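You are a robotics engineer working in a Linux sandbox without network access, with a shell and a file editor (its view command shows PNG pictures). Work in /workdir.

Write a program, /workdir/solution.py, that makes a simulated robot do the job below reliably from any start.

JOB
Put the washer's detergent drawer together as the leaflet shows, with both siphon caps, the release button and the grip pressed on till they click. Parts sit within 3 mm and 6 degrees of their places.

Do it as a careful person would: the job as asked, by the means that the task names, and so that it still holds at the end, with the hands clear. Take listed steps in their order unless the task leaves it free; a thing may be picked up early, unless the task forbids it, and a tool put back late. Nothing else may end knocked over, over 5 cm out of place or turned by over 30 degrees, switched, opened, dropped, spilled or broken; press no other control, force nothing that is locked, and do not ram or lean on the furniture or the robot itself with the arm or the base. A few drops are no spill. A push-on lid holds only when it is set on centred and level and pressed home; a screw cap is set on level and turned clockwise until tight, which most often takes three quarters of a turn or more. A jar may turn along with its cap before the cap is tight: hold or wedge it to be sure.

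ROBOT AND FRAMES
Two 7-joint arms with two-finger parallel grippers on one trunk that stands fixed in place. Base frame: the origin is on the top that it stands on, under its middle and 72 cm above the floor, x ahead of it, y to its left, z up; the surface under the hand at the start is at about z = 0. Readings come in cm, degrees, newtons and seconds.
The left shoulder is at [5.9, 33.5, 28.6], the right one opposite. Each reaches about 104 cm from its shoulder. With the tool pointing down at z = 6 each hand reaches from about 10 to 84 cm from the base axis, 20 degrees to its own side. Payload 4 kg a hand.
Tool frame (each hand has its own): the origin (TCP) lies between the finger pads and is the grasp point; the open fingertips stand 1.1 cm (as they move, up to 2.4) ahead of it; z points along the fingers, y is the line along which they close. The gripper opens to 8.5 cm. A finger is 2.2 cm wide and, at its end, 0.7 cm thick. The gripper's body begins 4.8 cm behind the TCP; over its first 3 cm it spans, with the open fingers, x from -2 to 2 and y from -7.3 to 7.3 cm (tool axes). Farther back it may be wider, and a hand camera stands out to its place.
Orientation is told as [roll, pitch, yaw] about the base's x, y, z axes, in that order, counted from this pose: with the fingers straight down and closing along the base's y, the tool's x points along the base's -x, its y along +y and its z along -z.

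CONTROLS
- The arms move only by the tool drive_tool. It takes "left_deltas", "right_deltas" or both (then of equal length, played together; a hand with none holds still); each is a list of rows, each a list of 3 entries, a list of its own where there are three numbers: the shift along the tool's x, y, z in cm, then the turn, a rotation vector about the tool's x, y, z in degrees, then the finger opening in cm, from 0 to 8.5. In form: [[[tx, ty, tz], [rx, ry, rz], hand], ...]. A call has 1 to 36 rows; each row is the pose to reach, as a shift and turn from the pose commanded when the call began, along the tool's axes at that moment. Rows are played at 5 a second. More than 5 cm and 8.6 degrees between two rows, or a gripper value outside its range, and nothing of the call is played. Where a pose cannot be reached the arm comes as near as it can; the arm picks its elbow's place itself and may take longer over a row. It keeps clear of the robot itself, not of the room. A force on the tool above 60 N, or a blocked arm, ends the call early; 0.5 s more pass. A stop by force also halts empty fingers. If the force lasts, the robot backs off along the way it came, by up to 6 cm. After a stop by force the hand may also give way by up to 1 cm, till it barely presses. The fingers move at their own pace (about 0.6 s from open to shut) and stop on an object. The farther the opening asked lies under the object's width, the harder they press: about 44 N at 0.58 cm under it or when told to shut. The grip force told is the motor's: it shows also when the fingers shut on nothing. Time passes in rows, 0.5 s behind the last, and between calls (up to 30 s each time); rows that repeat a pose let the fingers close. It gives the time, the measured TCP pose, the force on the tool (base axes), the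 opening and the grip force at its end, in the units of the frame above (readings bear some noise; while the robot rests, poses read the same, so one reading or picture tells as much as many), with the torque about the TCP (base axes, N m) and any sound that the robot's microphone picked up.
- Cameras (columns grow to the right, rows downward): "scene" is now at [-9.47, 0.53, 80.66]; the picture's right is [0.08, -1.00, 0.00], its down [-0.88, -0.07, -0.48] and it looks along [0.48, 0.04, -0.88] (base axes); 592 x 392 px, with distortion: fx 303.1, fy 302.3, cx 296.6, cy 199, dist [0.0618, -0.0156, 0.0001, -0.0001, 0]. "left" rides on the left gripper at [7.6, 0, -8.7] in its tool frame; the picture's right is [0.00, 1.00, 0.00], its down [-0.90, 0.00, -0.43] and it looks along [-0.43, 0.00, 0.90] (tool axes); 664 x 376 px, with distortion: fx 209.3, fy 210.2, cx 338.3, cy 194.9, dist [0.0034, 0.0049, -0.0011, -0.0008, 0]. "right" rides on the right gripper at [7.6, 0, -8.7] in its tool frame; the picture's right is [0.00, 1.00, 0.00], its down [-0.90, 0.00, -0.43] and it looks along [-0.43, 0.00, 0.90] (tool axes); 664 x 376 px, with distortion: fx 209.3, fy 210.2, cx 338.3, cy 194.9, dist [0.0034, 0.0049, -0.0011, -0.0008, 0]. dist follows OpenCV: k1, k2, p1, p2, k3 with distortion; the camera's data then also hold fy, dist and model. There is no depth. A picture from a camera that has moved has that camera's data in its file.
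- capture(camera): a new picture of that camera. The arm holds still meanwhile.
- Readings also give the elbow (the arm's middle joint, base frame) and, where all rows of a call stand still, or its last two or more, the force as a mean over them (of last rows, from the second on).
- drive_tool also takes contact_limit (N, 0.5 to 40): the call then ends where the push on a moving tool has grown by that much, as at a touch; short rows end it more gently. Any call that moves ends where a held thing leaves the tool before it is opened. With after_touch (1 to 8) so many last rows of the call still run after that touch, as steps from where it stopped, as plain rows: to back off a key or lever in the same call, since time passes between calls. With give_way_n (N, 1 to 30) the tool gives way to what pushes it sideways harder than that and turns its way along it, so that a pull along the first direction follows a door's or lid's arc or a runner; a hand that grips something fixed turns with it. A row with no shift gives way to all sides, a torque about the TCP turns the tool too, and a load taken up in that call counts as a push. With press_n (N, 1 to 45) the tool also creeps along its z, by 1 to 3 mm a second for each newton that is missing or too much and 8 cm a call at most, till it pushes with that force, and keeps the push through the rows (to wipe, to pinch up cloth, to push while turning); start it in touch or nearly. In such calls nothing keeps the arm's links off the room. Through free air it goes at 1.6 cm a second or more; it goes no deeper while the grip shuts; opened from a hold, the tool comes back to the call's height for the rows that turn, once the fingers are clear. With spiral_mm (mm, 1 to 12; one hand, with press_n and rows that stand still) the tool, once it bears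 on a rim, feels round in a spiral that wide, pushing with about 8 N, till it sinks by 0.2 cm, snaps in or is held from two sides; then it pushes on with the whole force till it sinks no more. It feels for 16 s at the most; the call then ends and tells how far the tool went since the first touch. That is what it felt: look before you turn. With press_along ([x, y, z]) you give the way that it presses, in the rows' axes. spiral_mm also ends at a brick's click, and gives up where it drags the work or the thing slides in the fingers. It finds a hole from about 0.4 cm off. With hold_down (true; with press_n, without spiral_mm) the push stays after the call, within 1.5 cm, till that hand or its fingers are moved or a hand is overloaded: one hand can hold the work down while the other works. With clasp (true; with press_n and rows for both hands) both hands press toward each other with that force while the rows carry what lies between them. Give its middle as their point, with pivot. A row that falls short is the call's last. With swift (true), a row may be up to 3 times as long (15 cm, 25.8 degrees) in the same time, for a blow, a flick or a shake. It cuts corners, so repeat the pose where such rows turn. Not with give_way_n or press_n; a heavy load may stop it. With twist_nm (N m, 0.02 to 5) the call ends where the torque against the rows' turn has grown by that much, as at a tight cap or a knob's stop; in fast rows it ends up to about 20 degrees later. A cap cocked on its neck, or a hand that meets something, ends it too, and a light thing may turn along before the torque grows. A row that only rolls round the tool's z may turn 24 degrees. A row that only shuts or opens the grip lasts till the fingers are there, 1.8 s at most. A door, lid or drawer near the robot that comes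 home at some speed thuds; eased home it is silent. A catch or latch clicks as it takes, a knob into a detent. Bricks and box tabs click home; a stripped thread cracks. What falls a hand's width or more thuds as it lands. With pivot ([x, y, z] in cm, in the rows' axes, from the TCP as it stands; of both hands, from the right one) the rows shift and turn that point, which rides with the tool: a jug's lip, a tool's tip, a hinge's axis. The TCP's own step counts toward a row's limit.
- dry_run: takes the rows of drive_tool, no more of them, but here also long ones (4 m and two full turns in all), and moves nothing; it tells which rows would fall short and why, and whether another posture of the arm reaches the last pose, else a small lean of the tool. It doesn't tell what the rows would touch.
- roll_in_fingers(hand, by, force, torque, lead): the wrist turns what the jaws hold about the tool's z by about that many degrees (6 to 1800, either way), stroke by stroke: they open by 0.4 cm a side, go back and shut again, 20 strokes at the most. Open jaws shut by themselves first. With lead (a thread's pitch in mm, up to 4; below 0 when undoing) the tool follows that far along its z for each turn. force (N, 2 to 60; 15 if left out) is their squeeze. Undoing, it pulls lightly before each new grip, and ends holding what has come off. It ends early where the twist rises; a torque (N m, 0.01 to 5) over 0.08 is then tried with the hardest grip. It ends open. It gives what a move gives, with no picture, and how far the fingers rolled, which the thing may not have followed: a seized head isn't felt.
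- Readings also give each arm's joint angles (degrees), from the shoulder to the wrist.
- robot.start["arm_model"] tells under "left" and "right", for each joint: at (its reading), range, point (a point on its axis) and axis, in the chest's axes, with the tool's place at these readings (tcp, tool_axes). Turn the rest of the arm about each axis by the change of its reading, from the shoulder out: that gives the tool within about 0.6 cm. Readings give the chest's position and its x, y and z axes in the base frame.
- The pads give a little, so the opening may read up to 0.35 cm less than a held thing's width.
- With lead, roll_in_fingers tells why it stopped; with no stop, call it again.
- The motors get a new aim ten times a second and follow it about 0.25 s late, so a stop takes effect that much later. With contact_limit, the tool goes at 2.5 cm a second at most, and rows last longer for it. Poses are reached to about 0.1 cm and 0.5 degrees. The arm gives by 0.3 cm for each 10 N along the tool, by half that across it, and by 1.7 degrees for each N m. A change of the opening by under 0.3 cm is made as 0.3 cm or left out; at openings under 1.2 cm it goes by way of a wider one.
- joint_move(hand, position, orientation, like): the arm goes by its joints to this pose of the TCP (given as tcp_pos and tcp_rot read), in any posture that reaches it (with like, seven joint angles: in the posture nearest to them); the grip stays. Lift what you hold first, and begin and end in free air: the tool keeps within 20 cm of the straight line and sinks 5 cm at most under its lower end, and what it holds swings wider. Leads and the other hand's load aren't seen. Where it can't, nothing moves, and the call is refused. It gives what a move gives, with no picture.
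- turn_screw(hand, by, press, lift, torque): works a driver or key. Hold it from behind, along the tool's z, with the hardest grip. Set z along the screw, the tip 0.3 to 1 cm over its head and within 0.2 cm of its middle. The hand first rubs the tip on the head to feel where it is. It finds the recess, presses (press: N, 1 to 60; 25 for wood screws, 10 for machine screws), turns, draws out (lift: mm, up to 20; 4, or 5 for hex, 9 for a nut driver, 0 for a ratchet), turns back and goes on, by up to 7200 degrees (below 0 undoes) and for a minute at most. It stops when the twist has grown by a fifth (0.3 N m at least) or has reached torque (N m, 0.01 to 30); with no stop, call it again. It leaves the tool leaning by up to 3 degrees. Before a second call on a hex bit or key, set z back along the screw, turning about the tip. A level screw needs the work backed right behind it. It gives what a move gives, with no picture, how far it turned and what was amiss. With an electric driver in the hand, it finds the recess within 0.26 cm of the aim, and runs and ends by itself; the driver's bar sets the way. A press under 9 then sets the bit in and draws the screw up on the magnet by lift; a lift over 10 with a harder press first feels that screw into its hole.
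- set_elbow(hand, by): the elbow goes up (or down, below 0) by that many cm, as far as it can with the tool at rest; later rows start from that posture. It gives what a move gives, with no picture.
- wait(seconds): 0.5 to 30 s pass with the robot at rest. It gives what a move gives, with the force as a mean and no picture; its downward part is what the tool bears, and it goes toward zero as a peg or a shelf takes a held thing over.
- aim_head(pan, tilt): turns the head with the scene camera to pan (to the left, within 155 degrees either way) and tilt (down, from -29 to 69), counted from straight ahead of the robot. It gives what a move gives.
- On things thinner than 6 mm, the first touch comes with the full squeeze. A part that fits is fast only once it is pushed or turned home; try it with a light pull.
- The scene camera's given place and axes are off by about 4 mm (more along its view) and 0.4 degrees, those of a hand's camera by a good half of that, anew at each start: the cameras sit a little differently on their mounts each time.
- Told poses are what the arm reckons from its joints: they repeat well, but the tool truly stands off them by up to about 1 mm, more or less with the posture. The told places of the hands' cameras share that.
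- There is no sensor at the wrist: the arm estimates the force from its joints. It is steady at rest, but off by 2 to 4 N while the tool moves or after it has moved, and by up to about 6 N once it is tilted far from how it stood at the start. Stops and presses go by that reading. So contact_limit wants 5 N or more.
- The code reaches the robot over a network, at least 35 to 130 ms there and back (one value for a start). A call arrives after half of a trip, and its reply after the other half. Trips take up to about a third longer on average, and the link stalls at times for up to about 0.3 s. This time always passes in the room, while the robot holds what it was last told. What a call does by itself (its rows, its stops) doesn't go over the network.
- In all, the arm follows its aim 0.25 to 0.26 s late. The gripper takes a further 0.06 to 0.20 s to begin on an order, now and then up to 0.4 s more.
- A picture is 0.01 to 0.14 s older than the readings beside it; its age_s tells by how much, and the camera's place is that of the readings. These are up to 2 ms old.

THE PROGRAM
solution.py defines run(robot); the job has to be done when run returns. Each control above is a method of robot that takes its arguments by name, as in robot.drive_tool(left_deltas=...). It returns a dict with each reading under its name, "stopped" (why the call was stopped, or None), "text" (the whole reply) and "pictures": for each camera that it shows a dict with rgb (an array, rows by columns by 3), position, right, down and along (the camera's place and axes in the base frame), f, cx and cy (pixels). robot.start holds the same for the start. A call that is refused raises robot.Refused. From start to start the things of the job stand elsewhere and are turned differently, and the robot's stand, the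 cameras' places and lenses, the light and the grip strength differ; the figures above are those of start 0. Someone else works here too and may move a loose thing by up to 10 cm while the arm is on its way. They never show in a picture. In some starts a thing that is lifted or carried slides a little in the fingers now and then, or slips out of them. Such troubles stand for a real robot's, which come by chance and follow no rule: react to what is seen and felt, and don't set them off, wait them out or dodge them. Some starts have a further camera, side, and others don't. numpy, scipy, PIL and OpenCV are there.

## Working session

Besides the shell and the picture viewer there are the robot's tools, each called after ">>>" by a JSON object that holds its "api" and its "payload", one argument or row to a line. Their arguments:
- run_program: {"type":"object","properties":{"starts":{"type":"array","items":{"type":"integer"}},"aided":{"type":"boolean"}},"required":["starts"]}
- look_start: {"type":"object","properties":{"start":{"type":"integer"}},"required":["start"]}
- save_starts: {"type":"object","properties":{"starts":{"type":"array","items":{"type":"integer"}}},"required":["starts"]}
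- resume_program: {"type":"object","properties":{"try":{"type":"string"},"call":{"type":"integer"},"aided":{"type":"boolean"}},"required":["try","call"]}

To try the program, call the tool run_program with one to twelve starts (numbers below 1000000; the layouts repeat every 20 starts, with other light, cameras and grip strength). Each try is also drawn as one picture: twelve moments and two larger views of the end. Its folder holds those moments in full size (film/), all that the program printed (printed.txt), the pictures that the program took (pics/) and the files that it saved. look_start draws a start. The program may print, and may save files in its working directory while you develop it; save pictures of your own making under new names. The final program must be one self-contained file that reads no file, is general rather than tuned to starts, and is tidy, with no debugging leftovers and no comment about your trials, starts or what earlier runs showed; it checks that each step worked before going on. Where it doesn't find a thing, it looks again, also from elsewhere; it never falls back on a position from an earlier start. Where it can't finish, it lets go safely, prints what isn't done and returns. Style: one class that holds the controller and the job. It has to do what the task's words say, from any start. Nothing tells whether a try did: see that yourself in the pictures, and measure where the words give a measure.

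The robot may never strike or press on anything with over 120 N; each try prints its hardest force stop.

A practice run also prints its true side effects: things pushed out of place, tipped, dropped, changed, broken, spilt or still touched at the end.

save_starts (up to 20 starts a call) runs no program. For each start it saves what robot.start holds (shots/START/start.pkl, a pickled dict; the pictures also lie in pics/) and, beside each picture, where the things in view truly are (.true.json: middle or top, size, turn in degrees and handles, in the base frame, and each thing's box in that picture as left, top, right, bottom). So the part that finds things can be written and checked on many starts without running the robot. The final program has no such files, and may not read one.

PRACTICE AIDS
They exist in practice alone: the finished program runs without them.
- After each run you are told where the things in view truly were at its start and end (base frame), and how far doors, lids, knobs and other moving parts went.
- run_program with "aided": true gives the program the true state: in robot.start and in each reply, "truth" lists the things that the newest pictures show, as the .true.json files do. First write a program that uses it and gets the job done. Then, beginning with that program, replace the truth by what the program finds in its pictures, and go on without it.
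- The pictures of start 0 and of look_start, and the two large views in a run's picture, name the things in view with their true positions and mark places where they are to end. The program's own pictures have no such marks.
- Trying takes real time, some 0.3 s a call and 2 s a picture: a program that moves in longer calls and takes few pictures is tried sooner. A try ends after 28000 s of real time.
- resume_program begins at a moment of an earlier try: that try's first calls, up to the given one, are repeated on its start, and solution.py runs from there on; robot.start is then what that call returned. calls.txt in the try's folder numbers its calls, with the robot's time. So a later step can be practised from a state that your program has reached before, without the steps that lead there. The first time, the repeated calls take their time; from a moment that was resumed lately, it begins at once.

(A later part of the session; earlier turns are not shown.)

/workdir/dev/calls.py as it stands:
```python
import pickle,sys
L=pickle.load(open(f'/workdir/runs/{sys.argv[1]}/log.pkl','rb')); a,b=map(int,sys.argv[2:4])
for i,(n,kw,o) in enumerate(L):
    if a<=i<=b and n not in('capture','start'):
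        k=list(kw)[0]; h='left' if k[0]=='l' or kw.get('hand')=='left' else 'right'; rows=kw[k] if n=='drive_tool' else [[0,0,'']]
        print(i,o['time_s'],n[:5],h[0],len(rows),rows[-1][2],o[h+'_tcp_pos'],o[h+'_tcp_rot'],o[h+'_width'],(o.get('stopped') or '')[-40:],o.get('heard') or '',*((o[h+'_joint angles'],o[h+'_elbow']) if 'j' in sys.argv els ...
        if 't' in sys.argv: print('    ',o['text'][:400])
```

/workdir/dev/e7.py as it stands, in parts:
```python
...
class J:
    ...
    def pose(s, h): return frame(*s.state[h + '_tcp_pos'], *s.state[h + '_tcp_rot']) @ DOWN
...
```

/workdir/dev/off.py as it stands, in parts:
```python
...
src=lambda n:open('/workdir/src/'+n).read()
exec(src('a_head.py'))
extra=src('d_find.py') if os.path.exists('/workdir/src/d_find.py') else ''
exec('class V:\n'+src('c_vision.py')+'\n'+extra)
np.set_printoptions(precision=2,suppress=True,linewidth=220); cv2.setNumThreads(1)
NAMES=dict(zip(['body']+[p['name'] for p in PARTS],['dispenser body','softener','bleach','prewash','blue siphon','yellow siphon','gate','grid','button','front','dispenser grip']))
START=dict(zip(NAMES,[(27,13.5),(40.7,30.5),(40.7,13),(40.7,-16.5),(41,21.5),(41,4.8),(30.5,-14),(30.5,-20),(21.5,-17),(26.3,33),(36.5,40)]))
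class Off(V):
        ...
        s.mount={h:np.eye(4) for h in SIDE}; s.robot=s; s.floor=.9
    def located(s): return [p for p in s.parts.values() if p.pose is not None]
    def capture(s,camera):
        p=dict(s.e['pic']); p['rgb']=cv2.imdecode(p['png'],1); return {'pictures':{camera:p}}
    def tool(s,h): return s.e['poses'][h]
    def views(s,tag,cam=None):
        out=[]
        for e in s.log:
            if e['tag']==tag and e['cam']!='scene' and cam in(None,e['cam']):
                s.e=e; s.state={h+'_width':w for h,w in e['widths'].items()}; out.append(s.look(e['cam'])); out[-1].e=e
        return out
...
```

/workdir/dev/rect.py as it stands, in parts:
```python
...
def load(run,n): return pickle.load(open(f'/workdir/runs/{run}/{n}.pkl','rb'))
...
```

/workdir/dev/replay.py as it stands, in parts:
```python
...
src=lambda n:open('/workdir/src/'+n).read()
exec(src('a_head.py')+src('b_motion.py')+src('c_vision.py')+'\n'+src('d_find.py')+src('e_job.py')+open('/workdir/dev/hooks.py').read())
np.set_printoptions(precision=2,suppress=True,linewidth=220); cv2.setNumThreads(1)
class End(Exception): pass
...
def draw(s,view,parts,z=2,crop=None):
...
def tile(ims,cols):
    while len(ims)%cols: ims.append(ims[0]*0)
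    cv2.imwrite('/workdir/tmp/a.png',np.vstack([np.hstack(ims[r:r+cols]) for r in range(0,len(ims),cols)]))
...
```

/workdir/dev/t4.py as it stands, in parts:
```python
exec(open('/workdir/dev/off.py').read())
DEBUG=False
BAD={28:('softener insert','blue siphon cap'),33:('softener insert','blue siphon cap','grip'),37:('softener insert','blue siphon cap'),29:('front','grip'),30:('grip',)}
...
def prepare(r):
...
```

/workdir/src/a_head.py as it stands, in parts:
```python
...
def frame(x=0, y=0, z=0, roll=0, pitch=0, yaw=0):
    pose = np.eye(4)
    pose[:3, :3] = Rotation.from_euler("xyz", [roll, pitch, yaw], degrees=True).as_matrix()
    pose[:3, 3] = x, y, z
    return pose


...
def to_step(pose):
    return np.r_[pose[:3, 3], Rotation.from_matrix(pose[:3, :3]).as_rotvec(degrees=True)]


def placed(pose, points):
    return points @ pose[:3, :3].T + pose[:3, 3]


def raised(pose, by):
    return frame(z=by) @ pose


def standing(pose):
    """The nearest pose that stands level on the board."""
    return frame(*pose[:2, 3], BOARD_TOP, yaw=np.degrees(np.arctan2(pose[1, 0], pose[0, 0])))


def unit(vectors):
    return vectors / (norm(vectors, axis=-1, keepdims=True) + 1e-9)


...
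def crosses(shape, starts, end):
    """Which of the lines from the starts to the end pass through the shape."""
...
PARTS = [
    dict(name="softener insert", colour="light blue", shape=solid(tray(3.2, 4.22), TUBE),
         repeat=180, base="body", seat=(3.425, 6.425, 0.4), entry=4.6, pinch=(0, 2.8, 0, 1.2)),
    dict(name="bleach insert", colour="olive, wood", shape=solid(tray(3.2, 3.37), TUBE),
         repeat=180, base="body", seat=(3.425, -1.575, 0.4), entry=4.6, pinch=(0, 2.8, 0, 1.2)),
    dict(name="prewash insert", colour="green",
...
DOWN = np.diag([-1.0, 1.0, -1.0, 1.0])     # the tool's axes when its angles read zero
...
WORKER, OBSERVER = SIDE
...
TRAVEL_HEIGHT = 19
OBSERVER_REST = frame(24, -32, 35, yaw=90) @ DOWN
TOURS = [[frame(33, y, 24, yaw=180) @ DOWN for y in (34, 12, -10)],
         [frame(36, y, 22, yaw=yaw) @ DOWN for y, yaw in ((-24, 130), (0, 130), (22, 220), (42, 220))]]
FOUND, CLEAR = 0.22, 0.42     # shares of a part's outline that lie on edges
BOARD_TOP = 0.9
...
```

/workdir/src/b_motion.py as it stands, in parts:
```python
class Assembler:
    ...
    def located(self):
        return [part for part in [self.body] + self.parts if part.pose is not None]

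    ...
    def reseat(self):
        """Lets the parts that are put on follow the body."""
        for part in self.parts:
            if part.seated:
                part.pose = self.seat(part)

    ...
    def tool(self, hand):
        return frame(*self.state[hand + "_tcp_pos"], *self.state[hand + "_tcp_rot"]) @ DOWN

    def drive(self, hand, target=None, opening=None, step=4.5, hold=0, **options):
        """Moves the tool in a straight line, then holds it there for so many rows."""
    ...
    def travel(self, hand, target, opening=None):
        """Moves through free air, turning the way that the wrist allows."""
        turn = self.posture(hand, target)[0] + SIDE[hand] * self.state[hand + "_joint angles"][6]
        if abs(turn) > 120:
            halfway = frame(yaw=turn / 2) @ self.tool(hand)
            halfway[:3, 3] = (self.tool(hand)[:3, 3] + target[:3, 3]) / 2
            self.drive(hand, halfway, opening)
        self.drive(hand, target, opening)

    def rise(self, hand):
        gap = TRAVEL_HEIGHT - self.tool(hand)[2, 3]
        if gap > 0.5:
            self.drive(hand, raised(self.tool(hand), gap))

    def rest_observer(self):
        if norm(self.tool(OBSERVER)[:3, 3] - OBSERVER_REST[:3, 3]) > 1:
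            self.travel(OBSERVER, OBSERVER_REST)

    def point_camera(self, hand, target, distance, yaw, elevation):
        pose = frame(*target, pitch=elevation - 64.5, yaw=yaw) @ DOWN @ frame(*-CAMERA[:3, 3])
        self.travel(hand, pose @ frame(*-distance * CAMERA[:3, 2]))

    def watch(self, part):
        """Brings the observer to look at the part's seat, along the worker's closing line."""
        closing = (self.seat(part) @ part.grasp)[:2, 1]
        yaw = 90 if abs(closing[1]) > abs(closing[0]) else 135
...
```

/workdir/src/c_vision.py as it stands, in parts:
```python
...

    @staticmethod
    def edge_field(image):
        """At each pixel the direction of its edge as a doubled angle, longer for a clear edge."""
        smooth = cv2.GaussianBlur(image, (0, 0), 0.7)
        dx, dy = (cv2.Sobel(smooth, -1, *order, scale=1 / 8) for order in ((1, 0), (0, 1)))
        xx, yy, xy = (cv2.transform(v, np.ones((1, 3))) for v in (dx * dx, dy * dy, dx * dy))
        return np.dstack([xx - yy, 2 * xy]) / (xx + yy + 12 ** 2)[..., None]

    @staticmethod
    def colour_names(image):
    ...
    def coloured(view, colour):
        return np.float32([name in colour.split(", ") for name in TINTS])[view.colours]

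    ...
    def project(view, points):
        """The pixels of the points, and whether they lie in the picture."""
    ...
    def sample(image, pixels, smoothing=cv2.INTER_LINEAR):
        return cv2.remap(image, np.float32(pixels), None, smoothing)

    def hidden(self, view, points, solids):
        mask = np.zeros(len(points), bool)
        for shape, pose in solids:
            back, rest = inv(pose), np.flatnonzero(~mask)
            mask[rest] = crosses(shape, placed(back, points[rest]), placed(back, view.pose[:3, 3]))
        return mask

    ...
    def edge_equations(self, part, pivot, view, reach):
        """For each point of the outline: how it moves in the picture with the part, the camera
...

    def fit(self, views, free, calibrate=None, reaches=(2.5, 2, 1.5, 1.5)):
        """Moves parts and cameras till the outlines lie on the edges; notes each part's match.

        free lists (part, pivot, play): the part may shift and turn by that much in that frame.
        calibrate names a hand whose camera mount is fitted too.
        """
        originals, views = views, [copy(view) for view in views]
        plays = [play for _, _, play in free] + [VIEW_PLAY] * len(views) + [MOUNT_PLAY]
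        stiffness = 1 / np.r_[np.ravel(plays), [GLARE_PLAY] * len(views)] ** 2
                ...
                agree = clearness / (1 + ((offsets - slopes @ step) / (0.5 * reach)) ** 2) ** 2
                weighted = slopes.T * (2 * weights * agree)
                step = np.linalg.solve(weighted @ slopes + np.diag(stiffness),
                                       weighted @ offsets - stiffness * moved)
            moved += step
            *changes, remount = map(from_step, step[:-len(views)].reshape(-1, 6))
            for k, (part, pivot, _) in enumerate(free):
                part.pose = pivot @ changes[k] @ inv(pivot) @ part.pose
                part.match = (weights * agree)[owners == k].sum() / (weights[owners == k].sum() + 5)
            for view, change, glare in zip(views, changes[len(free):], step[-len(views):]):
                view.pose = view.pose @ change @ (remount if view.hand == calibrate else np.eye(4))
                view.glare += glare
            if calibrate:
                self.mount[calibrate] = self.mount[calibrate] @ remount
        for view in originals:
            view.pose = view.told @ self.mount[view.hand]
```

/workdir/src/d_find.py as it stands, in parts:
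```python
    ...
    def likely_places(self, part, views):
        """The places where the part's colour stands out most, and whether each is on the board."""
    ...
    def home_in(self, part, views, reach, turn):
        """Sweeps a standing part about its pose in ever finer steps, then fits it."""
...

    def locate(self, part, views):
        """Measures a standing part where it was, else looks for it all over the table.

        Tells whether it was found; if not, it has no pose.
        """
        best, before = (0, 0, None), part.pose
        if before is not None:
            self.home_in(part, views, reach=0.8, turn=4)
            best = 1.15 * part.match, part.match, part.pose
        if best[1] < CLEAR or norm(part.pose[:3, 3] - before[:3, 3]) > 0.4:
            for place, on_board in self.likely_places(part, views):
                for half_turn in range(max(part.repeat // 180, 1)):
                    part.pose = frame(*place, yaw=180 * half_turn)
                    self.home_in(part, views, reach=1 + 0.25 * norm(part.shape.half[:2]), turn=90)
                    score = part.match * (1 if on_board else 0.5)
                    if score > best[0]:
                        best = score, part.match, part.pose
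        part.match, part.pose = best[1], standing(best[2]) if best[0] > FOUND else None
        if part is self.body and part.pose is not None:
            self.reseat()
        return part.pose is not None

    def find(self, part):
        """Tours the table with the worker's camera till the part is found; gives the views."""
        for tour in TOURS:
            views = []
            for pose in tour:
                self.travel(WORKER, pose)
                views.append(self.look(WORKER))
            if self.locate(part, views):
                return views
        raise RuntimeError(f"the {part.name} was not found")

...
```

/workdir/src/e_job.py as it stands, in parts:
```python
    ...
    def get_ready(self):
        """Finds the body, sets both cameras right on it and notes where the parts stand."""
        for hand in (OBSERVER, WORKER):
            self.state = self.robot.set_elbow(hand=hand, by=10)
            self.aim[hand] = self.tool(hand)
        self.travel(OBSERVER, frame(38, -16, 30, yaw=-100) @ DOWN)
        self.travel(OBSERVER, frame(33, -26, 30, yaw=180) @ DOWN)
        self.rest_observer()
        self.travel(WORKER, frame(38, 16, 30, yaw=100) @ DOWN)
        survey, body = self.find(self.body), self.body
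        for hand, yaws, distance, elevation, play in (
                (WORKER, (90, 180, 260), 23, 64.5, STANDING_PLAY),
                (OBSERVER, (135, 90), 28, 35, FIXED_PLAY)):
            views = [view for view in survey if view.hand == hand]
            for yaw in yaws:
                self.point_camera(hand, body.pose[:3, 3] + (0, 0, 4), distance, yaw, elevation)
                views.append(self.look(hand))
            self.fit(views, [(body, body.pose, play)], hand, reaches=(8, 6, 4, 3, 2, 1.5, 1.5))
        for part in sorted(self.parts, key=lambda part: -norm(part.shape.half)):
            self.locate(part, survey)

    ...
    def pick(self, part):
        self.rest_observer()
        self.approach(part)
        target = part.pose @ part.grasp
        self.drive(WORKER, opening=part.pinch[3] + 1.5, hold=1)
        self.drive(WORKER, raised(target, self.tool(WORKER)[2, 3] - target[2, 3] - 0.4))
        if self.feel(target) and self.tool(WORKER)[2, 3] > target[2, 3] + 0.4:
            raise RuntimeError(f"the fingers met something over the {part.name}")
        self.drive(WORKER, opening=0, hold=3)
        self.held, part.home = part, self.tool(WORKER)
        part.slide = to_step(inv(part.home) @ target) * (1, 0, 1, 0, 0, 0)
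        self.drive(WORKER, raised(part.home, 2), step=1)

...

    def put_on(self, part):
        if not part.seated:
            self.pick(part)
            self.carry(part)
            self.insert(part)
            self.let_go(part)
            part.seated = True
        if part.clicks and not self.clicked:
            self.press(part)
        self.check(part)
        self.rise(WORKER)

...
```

```bash
cd /workdir; python3 - <<'E'
import pickle,glob,numpy as np
for f in sorted(glob.glob('runs/01[12]_*/log.pkl')):
    L=pickle.load(open(f,'rb')); J=[(i,o['left_joint angles'],o['right_joint angles']) for i,(n,k,o) in enumerate(L) if 'left_joint angles' in o]
    l=np.array([j[1] for j in J]); r=np.array([j[2] for j in J])
    print(f[9:16],'L j1',l[:,0].min(),l[:,0].max(),'j2',l[:,1].min(),'R j1',r[:,0].min(),r[:,0].max(),'j2',r[:,1].min(),r[:,1].max(),'short',[i for i,(n,k,o) in enumerate(L) if 'out of reach' in o.get('text','')][:6])
E
python3 dev/calls.py 012_start40 1 31 j | grep ' l ' | cut -d' ' -f1,7-12,14- ; python3 dev/calls.py 012_start42 1 31 j | grep ' l ' | cut -d' ' -f1,7-12,14-
cat > dev/t7.py <<'E'
__name__='x'
exec(open('/workdir/dev/t4.py').read())
ims=[]
o=prepare(34); p=o.parts['outlet grid']
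for t,c,z in (('survey',3,7),('survey',2,7),('grid:far',0,5),('grid:near',0,3),('grid:hover',1,5)):
    p.pose=o.body.pose@frame(*p.seat)@frame(z=p.entry+1.3) if 'hover' in t else frame(*START[p.name],.9)
    ims.append(o.draw(o.views(t)[c],[],z=z,crop=(p,380,420)))
tile(ims,5)
E
python3 dev/t7.py
```

```text
start39 L j1 -36.0 58.9 j2 -0.8 R j1 -20.6 26.5 j2 -19.1 41.0 short [1, 2]
start40 L j1 123.7 175.5 j2 -67.8 R j1 -9.7 18.7 j2 -18.7 38.3 short [1, 2, 11, 83, 84, 86]
start41 L j1 -22.7 50.7 j2 -0.2 R j1 -12.2 25.4 j2 -18.9 41.1 short [1, 2]
start42 L j1 -34.4 57.6 j2 -0.2 R j1 -6.6 29.3 j2 -18.8 40.4 short [1, 2]
start43 L j1 -25.2 49.6 j2 0.1 R j1 -2.9 28.3 j2 -19.1 39.9 short [1, 2]
start44 L j1 -26.5 57.5 j2 -0.2 R j1 -1.5 31.9 j2 -19.0 39.9 short [1, 2]
start45 L j1 -8.4 59.5 j2 -1.1 R j1 -18.1 25.0 j2 -19.1 41.3 short [1, 2]
start46 L j1 -30.8 49.6 j2 -0.3 R j1 -1.6 26.5 j2 -18.9 40.5 short [1, 2]
start47 L j1 -17.3 49.7 j2 -0.3 R j1 0.5 24.7 j2 -18.9 36.3 short [1, 2]
start48 L j1 124.9 175.6 j2 -69.2 R j1 -1.0 23.2 j2 -18.8 36.6 short [1, 11, 83, 84, 86, 89]
start49 L j1 -26.8 50.8 j2 -0.4 R j1 -23.6 20.4 j2 -19.3 43.6 short [1, 2]
start50 L j1 -32.0 50.0 j2 -0.1 R j1 -1.9 27.1 j2 -18.9 40.3 short [1, 2]
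start51 L j1 -32.1 56.4 j2 -0.4 R j1 -3.9 30.6 j2 -18.9 40.1 short [1, 2]
2 [39.14, 24.18, 36.4] [0.0, -0.1, 0.1]   [123.7, -11.6, 98.0, 93.4, 11.5, 85.0, 153.3] [11.41, 38.8, 69.87]
6 [38.01, 15.98, 29.96] [0.2, 0.0, 100.2]   [156.7, -13.0, 121.3, 100.0, 11.3, 73.7, 41.8] [14.8, 35.1, 69.69]
7 [33.03, 34.03, 24.05] [0.2, 0.0, 179.9]   [125.1, 2.5, 133.7, 121.5, -2.3, 60.3, 9.9] [5.99, 30.22, 70.6]
9 [33.03, 12.04, 24.02] [0.1, 0.0, 179.7]   [163.9, -14.9, 118.2, 111.2, 14.8, 62.3, -51.5] [16.31, 34.4, 69.39]
11 [33.18, 2.95, 23.99] [0.1, 0.2, -179.7]   [175.4, -43.7, 91.6, 101.0, 44.5, 80.8, -92.2] [34.58, 34.12, 59.49]
13 [29.84, 6.97, 20.53] [0.1, 0.5, 112.5]   [172.4, -57.4, 75.6, 113.9, 55.0, 88.1, -42.6] [40.89, 36.6, 51.81]
14 [26.59, 11.05, 17.03] [0.2, 0.2, 89.7]   [170.6, -62.9, 70.9, 125.4, 57.2, 88.2, -30.0] [42.79, 38.11, 48.29]
16 [28.92, 13.37, 17.15] [-0.3, 0.0, -179.6]   [159.0, -44.2, 85.5, 125.2, 48.3, 68.7, -98.1] [33.4, 42.28, 59.2]
18 [27.0, 15.75, 17.01] [0.0, 0.1, -100.0]   [151.8, -22.1, 98.5, 130.0, 29.0, 50.4, -152.1] [20.0, 39.09, 67.82]
25 [26.95, 15.79, 18.98] [0.1, 0.0, -100.0]   [145.9, -20.4, 92.5, 128.0, 25.6, 53.8, -149.0] [18.31, 39.89, 68.2]
26 [33.85, 23.19, 19.0] [0.3, -0.2, -171.9]   [136.6, -48.7, 77.2, 124.2, 48.6, 76.2, -88.6] [29.41, 53.69, 56.8]
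27 [40.77, 30.54, 19.01] [0.2, 0.0, 179.9]   [128.9, -57.4, 77.8, 115.8, 55.6, 85.6, -66.8] [28.9, 59.71, 51.8]
29 [40.68, 30.49, 10.61] [0.1, -0.1, 179.8]   [132.0, -64.2, 87.7, 123.0, 66.8, 78.0, -72.9] [31.99, 60.2, 47.52]
31 [40.69, 30.5, 10.63] [0.1, 0.0, 179.9]   [131.9, -64.2, 87.6, 123.1, 66.8, 78.0, -72.9] [31.99, 60.2, 47.52]
2 [49.76, 30.42, 30.37] [-0.1, -0.1, 0.1]   [-15.4, 20.5, -26.8, 84.3, 9.3, 77.2, 168.0] [19.81, 37.41, 68.1]
6 [38.0, 16.04, 30.01] [-0.1, -0.2, 100.4]   [11.9, 9.4, -18.8, 98.2, 3.4, 73.0, 48.1] [12.61, 32.19, 70.09]
7 [32.98, 34.06, 23.93] [0.0, 0.0, 179.9]   [-3.8, -0.2, -1.3, 120.3, 0.0, 59.8, 2.6] [5.8, 33.48, 70.72]
9 [32.99, 11.92, 24.0] [-0.2, -0.1, 179.9]   [20.9, 10.4, -19.9, 109.0, 4.1, 61.5, -42.3] [13.1, 30.9, 70.01]
11 [32.99, -9.86, 24.16] [0.1, -0.1, 179.9]   [45.1, 31.5, -20.9, 78.4, 11.2, 72.1, -66.5] [21.78, 17.99, 64.58]
13 [26.75, 11.4, 17.0] [-0.3, 0.1, 90.1]   [7.2, 15.6, -46.6, 123.2, 15.8, 46.9, 26.2] [16.89, 32.4, 69.2]
15 [29.08, 13.71, 17.04] [0.3, -0.2, 179.8]   [17.6, 12.1, -25.3, 123.3, 6.6, 45.9, -46.7] [14.29, 30.99, 69.8]
17 [27.05, 16.01, 17.04] [0.1, 0.2, -100.1]   [27.7, 7.3, -12.4, 128.3, 2.6, 44.7, -121.7] [10.8, 31.1, 70.3]
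24 [27.0, 16.04, 19.03] [0.2, 0.2, -100.2]   [27.3, 4.8, -12.5, 126.1, 1.7, 49.2, -120.6] [9.2, 31.89, 70.5]
25 [40.75, 30.59, 19.02] [-0.1, 0.0, 179.9]   [-12.9, 15.3, -20.5, 113.8, 6.8, 52.0, -11.1] [16.52, 35.99, 69.2]
27 [40.54, 30.48, 10.58] [-0.1, -0.3, -180.0]   [-10.5, 24.9, -19.1, 120.9, 13.6, 36.5, -18.0] [23.19, 36.8, 66.79]
29 [40.63, 30.46, 10.54] [-0.1, -0.1, -180.0]   [-10.4, 24.9, -19.0, 120.9, 13.7, 36.2, -18.1] [23.2, 36.7, 66.81]
30 [40.72, 30.49, 10.14] [-0.1, -0.2, -180.0]   [-10.2, 25.6, -18.7, 121.0, 14.0, 35.6, -18.3] [23.61, 36.7, 66.59]
31 [40.71, 30.54, 6.13] [-0.1, -0.2, 180.0]   [-7.5, 30.8, -15.3, 123.3, 17.1, 28.0, -21.0] [27.19, 36.3, 64.82]
```

View /workdir/tmp/a.png

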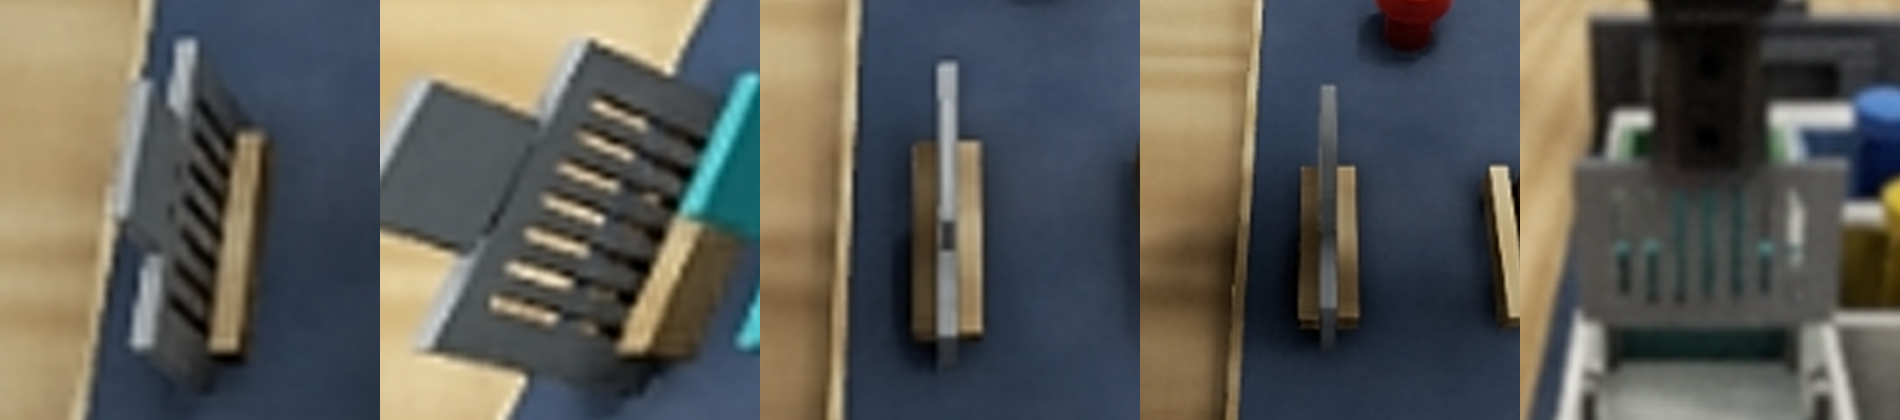

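```bash
cd /workdir; python3 - <<'E'
s=open('dev/off.py').read()
s=s.replace("""exec(src('a_head.py'))
extra=src('d_find.py') if os.path.exists('/workdir/src/d_find.py') else ''
exec('class V:\\n'+src('c_vision.py')+'\\n'+extra)""","""exec(src('a_head.py')+src('b_motion.py')+src('c_vision.py')+'\\n'+src('d_find.py')+src('e_job.py')); V=Assembler""")
s=s.replace("    def located(s): return [p for p in s.parts.values() if p.pose is not None]\n","    def located(s): return [p for p in s.parts.values() if p.pose is not None]\n    def reseat(s): pass\n")
open('dev/off.py','w').write(s)
E
cat > dev/t8.py <<'E'
__name__='x'
exec(open('/workdir/dev/t4.py').read())
def metrics(o,p,vs):
    R=np.vstack([o.edge_equations(p,p.pose,v,1.5) for v in vs]); w=R[:,14]; ag=R[:,15]/(1+(R[:,13]/.75)**2)**2
    J=unit(R[:,:2]); A=(J.T*w*ag)@J; B=(J.T*w)@J+2*np.eye(2)
    mw=np.linalg.eigvals(np.linalg.solve(B,A)).real.min()
    rng=np.random.default_rng(0); q=p.shape.middle+p.shape.half*rng.uniform(-1,1,(1500,3)); q=q[crosses(p.shape,q,q+.001)][:200]; q=placed(p.pose,q)
    others=[(a.shape,a.pose) for a in o.located() if a is not p]; f=[]
    for v in vs:
        px,k=o.project(v,q); k&=~o.hidden(v,q,others+v.grippers)
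        f+=list(o.sample(o.coloured(v,p.colour),px[None])[0][k])
    h=placed(p.pose,p.shape.hull); ov=0
    for sh,P in others:
        l=placed(inv(P),h); ov=max(ov,(abs(l-sh.middle)<sh.half+.1).all(1).mean())
    return [p.match,mw,np.sum(f)/(len(f)+10),ov,w.sum()]
rows=[]
for r in map(int,sys.argv[1:]):
    o=prepare(r); names=[d['name'] for d in PARTS]
    for n in names:
        if n in BAD.get(r,()): continue
        p=o.parts[n]
        for kind in ('survey','far','near'):
            for k in names: o.parts[k].pose=o.parts[o.parts[k].base].pose@frame(*o.parts[k].seat) if kind!='survey' and names.index(k)<names.index(n) else frame(*START[k],.9)
            vs=o.views('survey','left') if kind=='survey' else o.views(NAMES[n]+':'+kind)
            o.home_in(p,vs,.8,4); rows.append((r,n,kind,'local',norm(p.pose[:2,3]-START[n]),1,*metrics(o,p,vs)))
            for place,onb in list(o.likely_places(p,vs)):
                for ht in range(max(p.repeat//180,1)):
                    p.pose=frame(*place,yaw=180*ht); o.home_in(p,vs,1+.25*norm(p.shape.half[:2]),90)
                    d=norm(p.pose[:2,3]-START[n]); a=np.degrees(np.arctan2(p.pose[1,0],p.pose[0,0])); rep=p.repeat or 1e-9
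                    good=d<.9 and abs((a+rep/2)%rep-rep/2)<8
                    rows.append((r,n,kind,'true' if good else 'false',d,onb,*metrics(o,p,vs)))
pickle.dump(rows,open('/workdir/tmp/t8_%s.pkl'%sys.argv[1],'wb'))
E
cat > dev/t8s.py <<'E'
import pickle,glob,numpy as np
rows=sum([pickle.load(open(f,'rb')) for f in glob.glob('/workdir/tmp/t8_*.pkl')],[])
for n in dict.fromkeys(r[1] for r in rows):
  for kind in ('survey','far','near'):
    g=lambda t:np.array([r[4:] for r in rows if r[1:4]==(n,kind,t)]).reshape(-1,7)
    L,T,F=g('local'),g('true'),g('false'); nt=len({r[0] for r in rows if r[1:4]==(n,kind,'true')}); F=F[F[:,5]<.1]
    f=lambda a:' '.join('%.2f'%x for x in a)
    print('%-8s %-6s found %2d/%2d | local dmax %.2f min m,mw,fill %s | false n %2d max %s'%(n[:8],kind,nt,len(L),L[:,0].max(),f(L[:,2:5].min(0)),len(F),f(F[:,2:5].max(0)) if len(F) else ''),
      '| mw*sqrt(fill) %.2f vs %.2f'%((L[:,3]*L[:,4]**.5).min(),(F[:,3]*F[:,4]**.5*(.5+.5*F[:,1])).max(initial=0)))
E
(python3 dev/t8.py 27 28 29 30 31 32 & python3 dev/t8.py 33 34 35 36 37 38; wait); python3 dev/t8s.py
```

```text
softener survey found  9/ 9 | local dmax 0.21 min m,mw,fill 0.57 0.27 0.39 | false n  6 max 0.15 0.06 0.45 | mw*sqrt(fill) 0.18 vs 0.04
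softener far    found  9/ 9 | local dmax 0.13 min m,mw,fill 0.65 0.33 0.29 | false n  2 max 0.13 0.10 0.37 | mw*sqrt(fill) 0.18 vs 0.06
softener near   found  9/ 9 | local dmax 0.12 min m,mw,fill 0.75 0.26 0.54 | false n  1 max 0.30 0.25 0.33 | mw*sqrt(fill) 0.20 vs 0.07
bleach i survey found 12/12 | local dmax 0.18 min m,mw,fill 0.48 0.28 0.83 | false n 16 max 0.17 0.13 0.86 | mw*sqrt(fill) 0.27 vs 0.10
bleach i far    found  8/12 | local dmax 0.12 min m,mw,fill 0.65 0.30 0.83 | false n 25 max 0.29 0.18 0.94 | mw*sqrt(fill) 0.28 vs 0.12
bleach i near   found 12/12 | local dmax 0.14 min m,mw,fill 0.61 0.18 0.78 | false n 16 max 0.33 0.16 0.80 | mw*sqrt(fill) 0.18 vs 0.05
prewash  survey found 12/12 | local dmax 0.16 min m,mw,fill 0.57 0.44 0.71 | false n  0 max  | mw*sqrt(fill) 0.37 vs 0.00
prewash  far    found 12/12 | local dmax 0.12 min m,mw,fill 0.61 0.56 0.84 | false n  0 max  | mw*sqrt(fill) 0.54 vs 0.00
prewash  near   found 12/12 | local dmax 0.16 min m,mw,fill 0.57 0.35 0.92 | false n  0 max  | mw*sqrt(fill) 0.34 vs 0.00
blue sip survey found  9/ 9 | local dmax 0.22 min m,mw,fill 0.50 0.20 0.62 | false n  8 max 0.20 0.17 0.90 | mw*sqrt(fill) 0.18 vs 0.06
blue sip far    found  9/ 9 | local dmax 0.25 min m,mw,fill 0.30 0.26 0.16 | false n  0 max  | mw*sqrt(fill) 0.12 vs 0.00
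blue sip near   found  9/ 9 | local dmax 0.19 min m,mw,fill 0.30 0.18 0.90 | false n  1 max 0.11 0.00 0.20 | mw*sqrt(fill) 0.17 vs 0.00
yellow s survey found 12/12 | local dmax 0.22 min m,mw,fill 0.56 0.24 0.60 | false n  0 max  | mw*sqrt(fill) 0.20 vs 0.00
yellow s far    found 12/12 | local dmax 0.13 min m,mw,fill 0.57 0.31 0.08 | false n 12 max 0.37 0.28 0.33 | mw*sqrt(fill) 0.14 vs 0.05
yellow s near   found 12/12 | local dmax 0.16 min m,mw,fill 0.46 0.26 0.86 | false n  0 max  | mw*sqrt(fill) 0.24 vs 0.00
liquid g survey found 12/12 | local dmax 0.21 min m,mw,fill 0.42 0.37 0.52 | false n 13 max 0.74 0.30 0.53 | mw*sqrt(fill) 0.27 vs 0.09
liquid g far    found 11/12 | local dmax 0.86 min m,mw,fill 0.51 0.12 0.61 | false n  2 max 0.64 0.25 0.76 | mw*sqrt(fill) 0.12 vs 0.21
liquid g near   found 12/12 | local dmax 0.15 min m,mw,fill 0.39 0.20 0.79 | false n  0 max  | mw*sqrt(fill) 0.19 vs 0.00
outlet g survey found 12/12 | local dmax 0.62 min m,mw,fill 0.33 0.23 0.66 | false n  2 max 0.35 0.15 0.73 | mw*sqrt(fill) 0.19 vs 0.12
outlet g far    found 11/12 | local dmax 0.84 min m,mw,fill 0.42 0.17 0.22 | false n 17 max 0.52 0.26 0.57 | mw*sqrt(fill) 0.11 vs 0.12
outlet g near   found 11/12 | local dmax 0.15 min m,mw,fill 0.52 0.21 0.73 | false n 16 max 0.16 0.09 0.54 | mw*sqrt(fill) 0.18 vs 0.07
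release  survey found 12/12 | local dmax 0.18 min m,mw,fill 0.59 0.39 0.94 | false n  0 max  | mw*sqrt(fill) 0.38 vs 0.00
release  far    found 12/12 | local dmax 0.19 min m,mw,fill 0.48 0.44 0.92 | false n  0 max  | mw*sqrt(fill) 0.43 vs 0.00
release  near   found 12/12 | local dmax 0.13 min m,mw,fill 0.39 0.32 0.95 | false n  0 max  | mw*sqrt(fill) 0.31 vs 0.00
front    survey found 11/11 | local dmax 0.22 min m,mw,fill 0.44 0.19 0.75 | false n 11 max 0.38 0.27 0.84 | mw*sqrt(fill) 0.17 vs 0.25
front    far    found 11/11 | local dmax 0.19 min m,mw,fill 0.43 0.33 0.36 | false n 11 max 0.50 0.37 0.72 | mw*sqrt(fill) 0.21 vs 0.28
front    near   found  9/11 | local dmax 0.12 min m,mw,fill 0.34 0.24 0.66 | false n 13 max 0.47 0.32 0.76 | mw*sqrt(fill) 0.21 vs 0.27
grip     survey found  9/ 9 | local dmax 0.43 min m,mw,fill 0.44 0.26 0.87 | false n 18 max 0.40 0.28 0.97 | mw*sqrt(fill) 0.25 vs 0.14
grip     far    found  9/ 9 | local dmax 0.39 min m,mw,fill 0.53 0.38 0.90 | false n  0 max  | mw*sqrt(fill) 0.37 vs 0.00
grip     near   found  9/ 9 | local dmax 0.61 min m,mw,fill 0.58 0.31 0.63 | false n  8 max 0.56 0.37 0.76 | mw*sqrt(fill) 0.26 vs 0.10
```

```bash
cd /workdir; python3 - <<'E'
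import pickle,cv2,numpy as np
L=pickle.load(open('runs/012_start47/log.pkl','rb'))
ims=[cv2.imdecode(L[i][2]['pictures']['left']['png'],1)[::-1,::-1,::-1] for i in (82,94)]
cv2.imwrite('tmp/a.png',np.hstack(ims))
print(L[90][2]['stopped'],L[90][2].get('heard'),L[91][2].get('heard')); print(L[90][2]['text'][-500:])
E
```

```text
stopped in row 3 (left hand): the held thing left the tool; the commanded pose is now the measured one None None
]
right_force: [1.5, 0.4, 0.2]
right_moment: [0.05, 0.35, -0.06]
right_width: 8.53
right_grip_force: 0.1
right_joint angles: [2.7, -18.4, -0.3, 113.0, 0.2, 85.4, -93.0]
right_elbow: [-7.3, -34.2, 68.47]
left joints allow a turn about the tool's z of: [160.0, -210.0]
chest position: [-0.01, -0.01, 28.57]
chest axes: [[1.0, 0.0, 0.0], [0.0, 1.0, 0.0], [0.0, 0.0, 1.0]]
head pan, tilt: [15.5, 67.0]
stopped in row 3 (left hand): the held thing left the tool; the commanded pose is now the measured one
```

View /workdir/tmp/a.png

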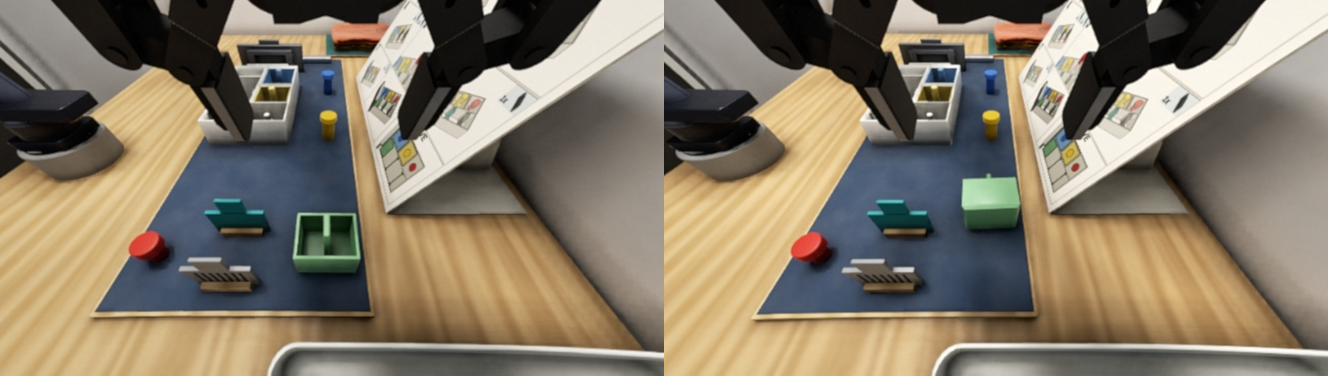

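```bash
cd /workdir; python3 - <<'E'
def edit(f):
    global s,cur
    if cur: open(cur,'w').write(s)
    cur=f and 'src/'+f; s=f and open(cur).read()
cur=None
def rep(a,b):
    global s
    assert s.count(a)==1,(a,s.count(a)); s=s.replace(a,b)
edit('a_head.py')
rep('''OBSERVER_REST =''','''ELBOW_UP = {"left": [0, 5, -5, 115, 0, 60, 0], "right": [0, -18, 0, 113, 0, 85, -92]}     # joints
OBSERVER_REST =''')
rep('FOUND, CLEAR = 0.22, 0.42','FOUND, CLEAR = 0.2, 0.3')
edit('b_motion.py')
rep('''        self.drive(hand, target, opening)

''','''        self.drive(hand, target, opening)
        if not self.is_at(hand, target):
            self.swing(hand, target)

    def is_at(self, hand, target):
        error = to_step(inv(target) @ self.tool(hand))
        return norm(error[:3]) < 1 and norm(error[3:]) < 4

    def swing(self, hand, target):
        """Goes to the pose by the joints, into the posture with the elbow up."""
        angles = Rotation.from_matrix((target @ DOWN)[:3, :3]).as_euler("xyz", degrees=True)
        self.state = self.robot.joint_move(hand=hand, position=target[:3, 3].tolist(),
                                           orientation=angles.tolist(), like=ELBOW_UP[hand])
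        self.aim[hand] = self.tool(hand)
        if not self.is_at(hand, target):
            raise RuntimeError(f"the {hand} hand does not get there")

''')
rep('''        if norm(self.tool(OBSERVER)[:3, 3] - OBSERVER_REST[:3, 3]) > 1:''','''        if not self.is_at(OBSERVER, OBSERVER_REST):''')
edit('c_vision.py')
rep('''                part.match = (weights * agree)[owners == k].sum() / (weights[owners == k].sum() + 5)
''','''                own = owners == k
                part.match = self.agreement(slopes[own, 6 * k:6 * k + 3], weights[own], agree[own])
''')
rep('''    def fit(self''','''    @staticmethod
    def agreement(slopes, weights, agree):
        """The share of an outline that lies on edges; low if that fixes only one direction."""
        ways = unit(slopes)
        found, whole = (ways.T * weights * agree) @ ways, (ways.T * weights) @ ways + np.eye(3)
        shares = np.sort(np.linalg.eigvals(np.linalg.solve(whole, found)).real.clip(0))
        return np.sqrt(shares[1] * shares[2])

    def fit(self''')
edit('d_find.py')
i=s.index('    def locate('); j=s.index('    def find(')
s=s[:i]+'''    def overlaps(self, part):
        """Whether the part, as posed, would stand inside another one."""
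        for other in self.located():
            points = placed(inv(other.pose) @ part.pose, part.shape.hull)
            if other is not part and not other.seated:
                if crosses(other.shape, points, points + 0.001).mean() > 0.08:
                    return True
        return False

    def locate(self, part, views):
        """Measures a standing part where it was, else looks for it all over the table.

        Tells whether it was found; if not, it has no pose.
        """
        guesses, before = [(FOUND, None)], part.pose
        if before is not None:
            self.home_in(part, views, reach=1.2, turn=5)
            guesses.append((1.15 * part.match, part.pose))
        if before is None or part.match < CLEAR or norm(part.pose[:3, 3] - before[:3, 3]) > 0.7:
            for place, on_board in self.likely_places(part, views):
                for half_turn in range(1 + (before is None and part.repeat == 360)):
                    part.pose = frame(yaw=180 * half_turn) if before is None else before.copy()
                    part.pose[:3, 3] = place
                    self.home_in(part, views, reach=1 + 0.25 * norm(part.shape.half[:2]), turn=90)
                    if not self.overlaps(part):
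                        guesses.append((part.match * (1 if on_board else 0.5), part.pose))
        part.match, part.pose = max(guesses, key=lambda guess: guess[0])
        if part.pose is not None:
            part.pose = standing(part.pose)
            self.reseat()
        return part.pose is not None

'''+s[j:]
edit('e_job.py')
i=s.index('        for hand in (OBSERVER, WORKER):'); j=s.index('        survey, body =')
s=s[:i]+'''        self.swing(OBSERVER, OBSERVER_REST)
        self.swing(WORKER, raised(TOURS[0][0], 6))
'''+s[j:]
rep('''        self.drive(WORKER, opening=0, hold=3)
        self.held, part.home = part, self.tool(WORKER)
''','''        self.held, part.home = part, self.tool(WORKER)
        self.drive(WORKER, opening=0, hold=3)
''')
rep('''    def put_on(self, part):
''','''    def put_on(self, part):
        if self.body.pose is None:
            self.find(self.body)
''')
edit(None)
E
cat > dev/t8.py <<'E'
__name__='x'
exec(open('/workdir/dev/t4.py').read())
rows=[]
for r in map(int,sys.argv[1:]):
    o=prepare(r); names=[d['name'] for d in PARTS]
    for n in names:
        if n in BAD.get(r,()): continue
        p=o.parts[n]
        for kind in ('survey','near'):
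            for k in names:
                q=o.parts[k]; q.seated=kind!='survey' and names.index(k)<names.index(n); q.pose=o.parts[q.base].pose@frame(*q.seat) if q.seated else frame(*START[k],.9)
            vs=o.views('survey','left') if kind=='survey' else o.views(NAMES[n]+':'+kind)
            o.home_in(p,vs,1.2,5); rows.append((r,n,kind,'local',norm(p.pose[:2,3]-START[n]),1,p.match))
            for place,onb in list(o.likely_places(p,vs)):
                for ht in range(max(p.repeat//180,1) if kind=='survey' else 1):
                    p.pose=frame(*place,yaw=180*ht); o.home_in(p,vs,1+.25*norm(p.shape.half[:2]),90)
                    d=norm(p.pose[:2,3]-START[n]); a=np.degrees(np.arctan2(p.pose[1,0],p.pose[0,0])); rep=p.repeat or 1e-9
                    good=d<.9 and abs((a+rep/2)%rep-rep/2)<8
                    if good or not o.overlaps(p): rows.append((r,n,kind,'true' if good else 'false',d,onb,p.match))
            if kind=='near':
              for sh in ((3,0),(0,3),(-2.5,0),(0,-2.5)):
                p.pose=frame(*np.add(START[n],sh),.9); o.home_in(p,vs,1.2,5); rows.append((r,n,kind,'moved',0,1,p.match))
pickle.dump(rows,open('/workdir/tmp/t8_%s.pkl'%sys.argv[1],'wb'))
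E
cat > dev/t8s.py <<'E'
import pickle,glob,numpy as np
rows=sum([pickle.load(open(f,'rb')) for f in glob.glob('/workdir/tmp/t8_*.pkl')],[])
for n in dict.fromkeys(r[1] for r in rows):
  out=''
  for kind in ('survey','near'):
    g=lambda t:np.array([(r[0],*r[4:]) for r in rows if r[1:4]==(n,kind,t)]).reshape(-1,4)
    L,T,F,M=g('local'),g('true'),g('false'),g('moved'); sc=lambda A,r:(A[:,3]*(.5+.5*A[:,2]))[A[:,0]==r].max(initial=.001)
    out+=' | %s dmax %.2f min %.2f false %.2f ratio %.2f'%(kind,L[:,1].max(),L[:,3].min(),(F[:,3]*(.5+.5*F[:,2])).max(initial=0),min(9,*(sc(T,r)/sc(F,r) for r in L[:,0])))
  print('%-8s'%n[:8],out,'moved %.2f'%M[:,3].max())
E
(python3 dev/t8.py 27 28 29 30 31 32 & python3 dev/t8.py 33 34 35 36 37 38; wait); python3 dev/t8s.py
```

```text
softener  | survey dmax 0.21 min 0.61 false 0.18 ratio 4.06 | near dmax 0.12 min 0.79 false 0.16 ratio 4.92 moved 0.55
bleach i  | survey dmax 0.18 min 0.50 false 0.27 ratio 2.63 | near dmax 0.14 min 0.65 false 0.17 ratio 2.40 moved 0.54
prewash   | survey dmax 0.16 min 0.63 false 0.00 ratio 9.00 | near dmax 0.16 min 0.64 false 0.00 ratio 9.00 moved 0.42
blue sip  | survey dmax 0.22 min 0.55 false 0.09 ratio 6.18 | near dmax 0.19 min 0.36 false 0.03 ratio 9.00 moved 0.17
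yellow s  | survey dmax 0.22 min 0.58 false 0.00 ratio 9.00 | near dmax 0.16 min 0.49 false 0.00 ratio 9.00 moved 0.19
liquid g  | survey dmax 0.21 min 0.47 false 0.25 ratio 2.04 | near dmax 0.15 min 0.37 false 0.00 ratio 9.00 moved 0.36
outlet g  | survey dmax 0.57 min 0.39 false 0.59 ratio 0.70 | near dmax 0.15 min 0.41 false 0.18 ratio 0.01 moved 0.38
release   | survey dmax 0.18 min 0.63 false 0.00 ratio 9.00 | near dmax 0.13 min 0.43 false 0.00 ratio 9.00 moved 0.18
front     | survey dmax 0.22 min 0.47 false 0.42 ratio 1.54 | near dmax 0.12 min 0.39 false 0.31 ratio 0.00 moved 0.45
grip      | survey dmax 0.43 min 0.53 false 0.24 ratio 2.40 | near dmax 0.61 min 0.63 false 0.54 ratio 0.63 moved 0.46
```

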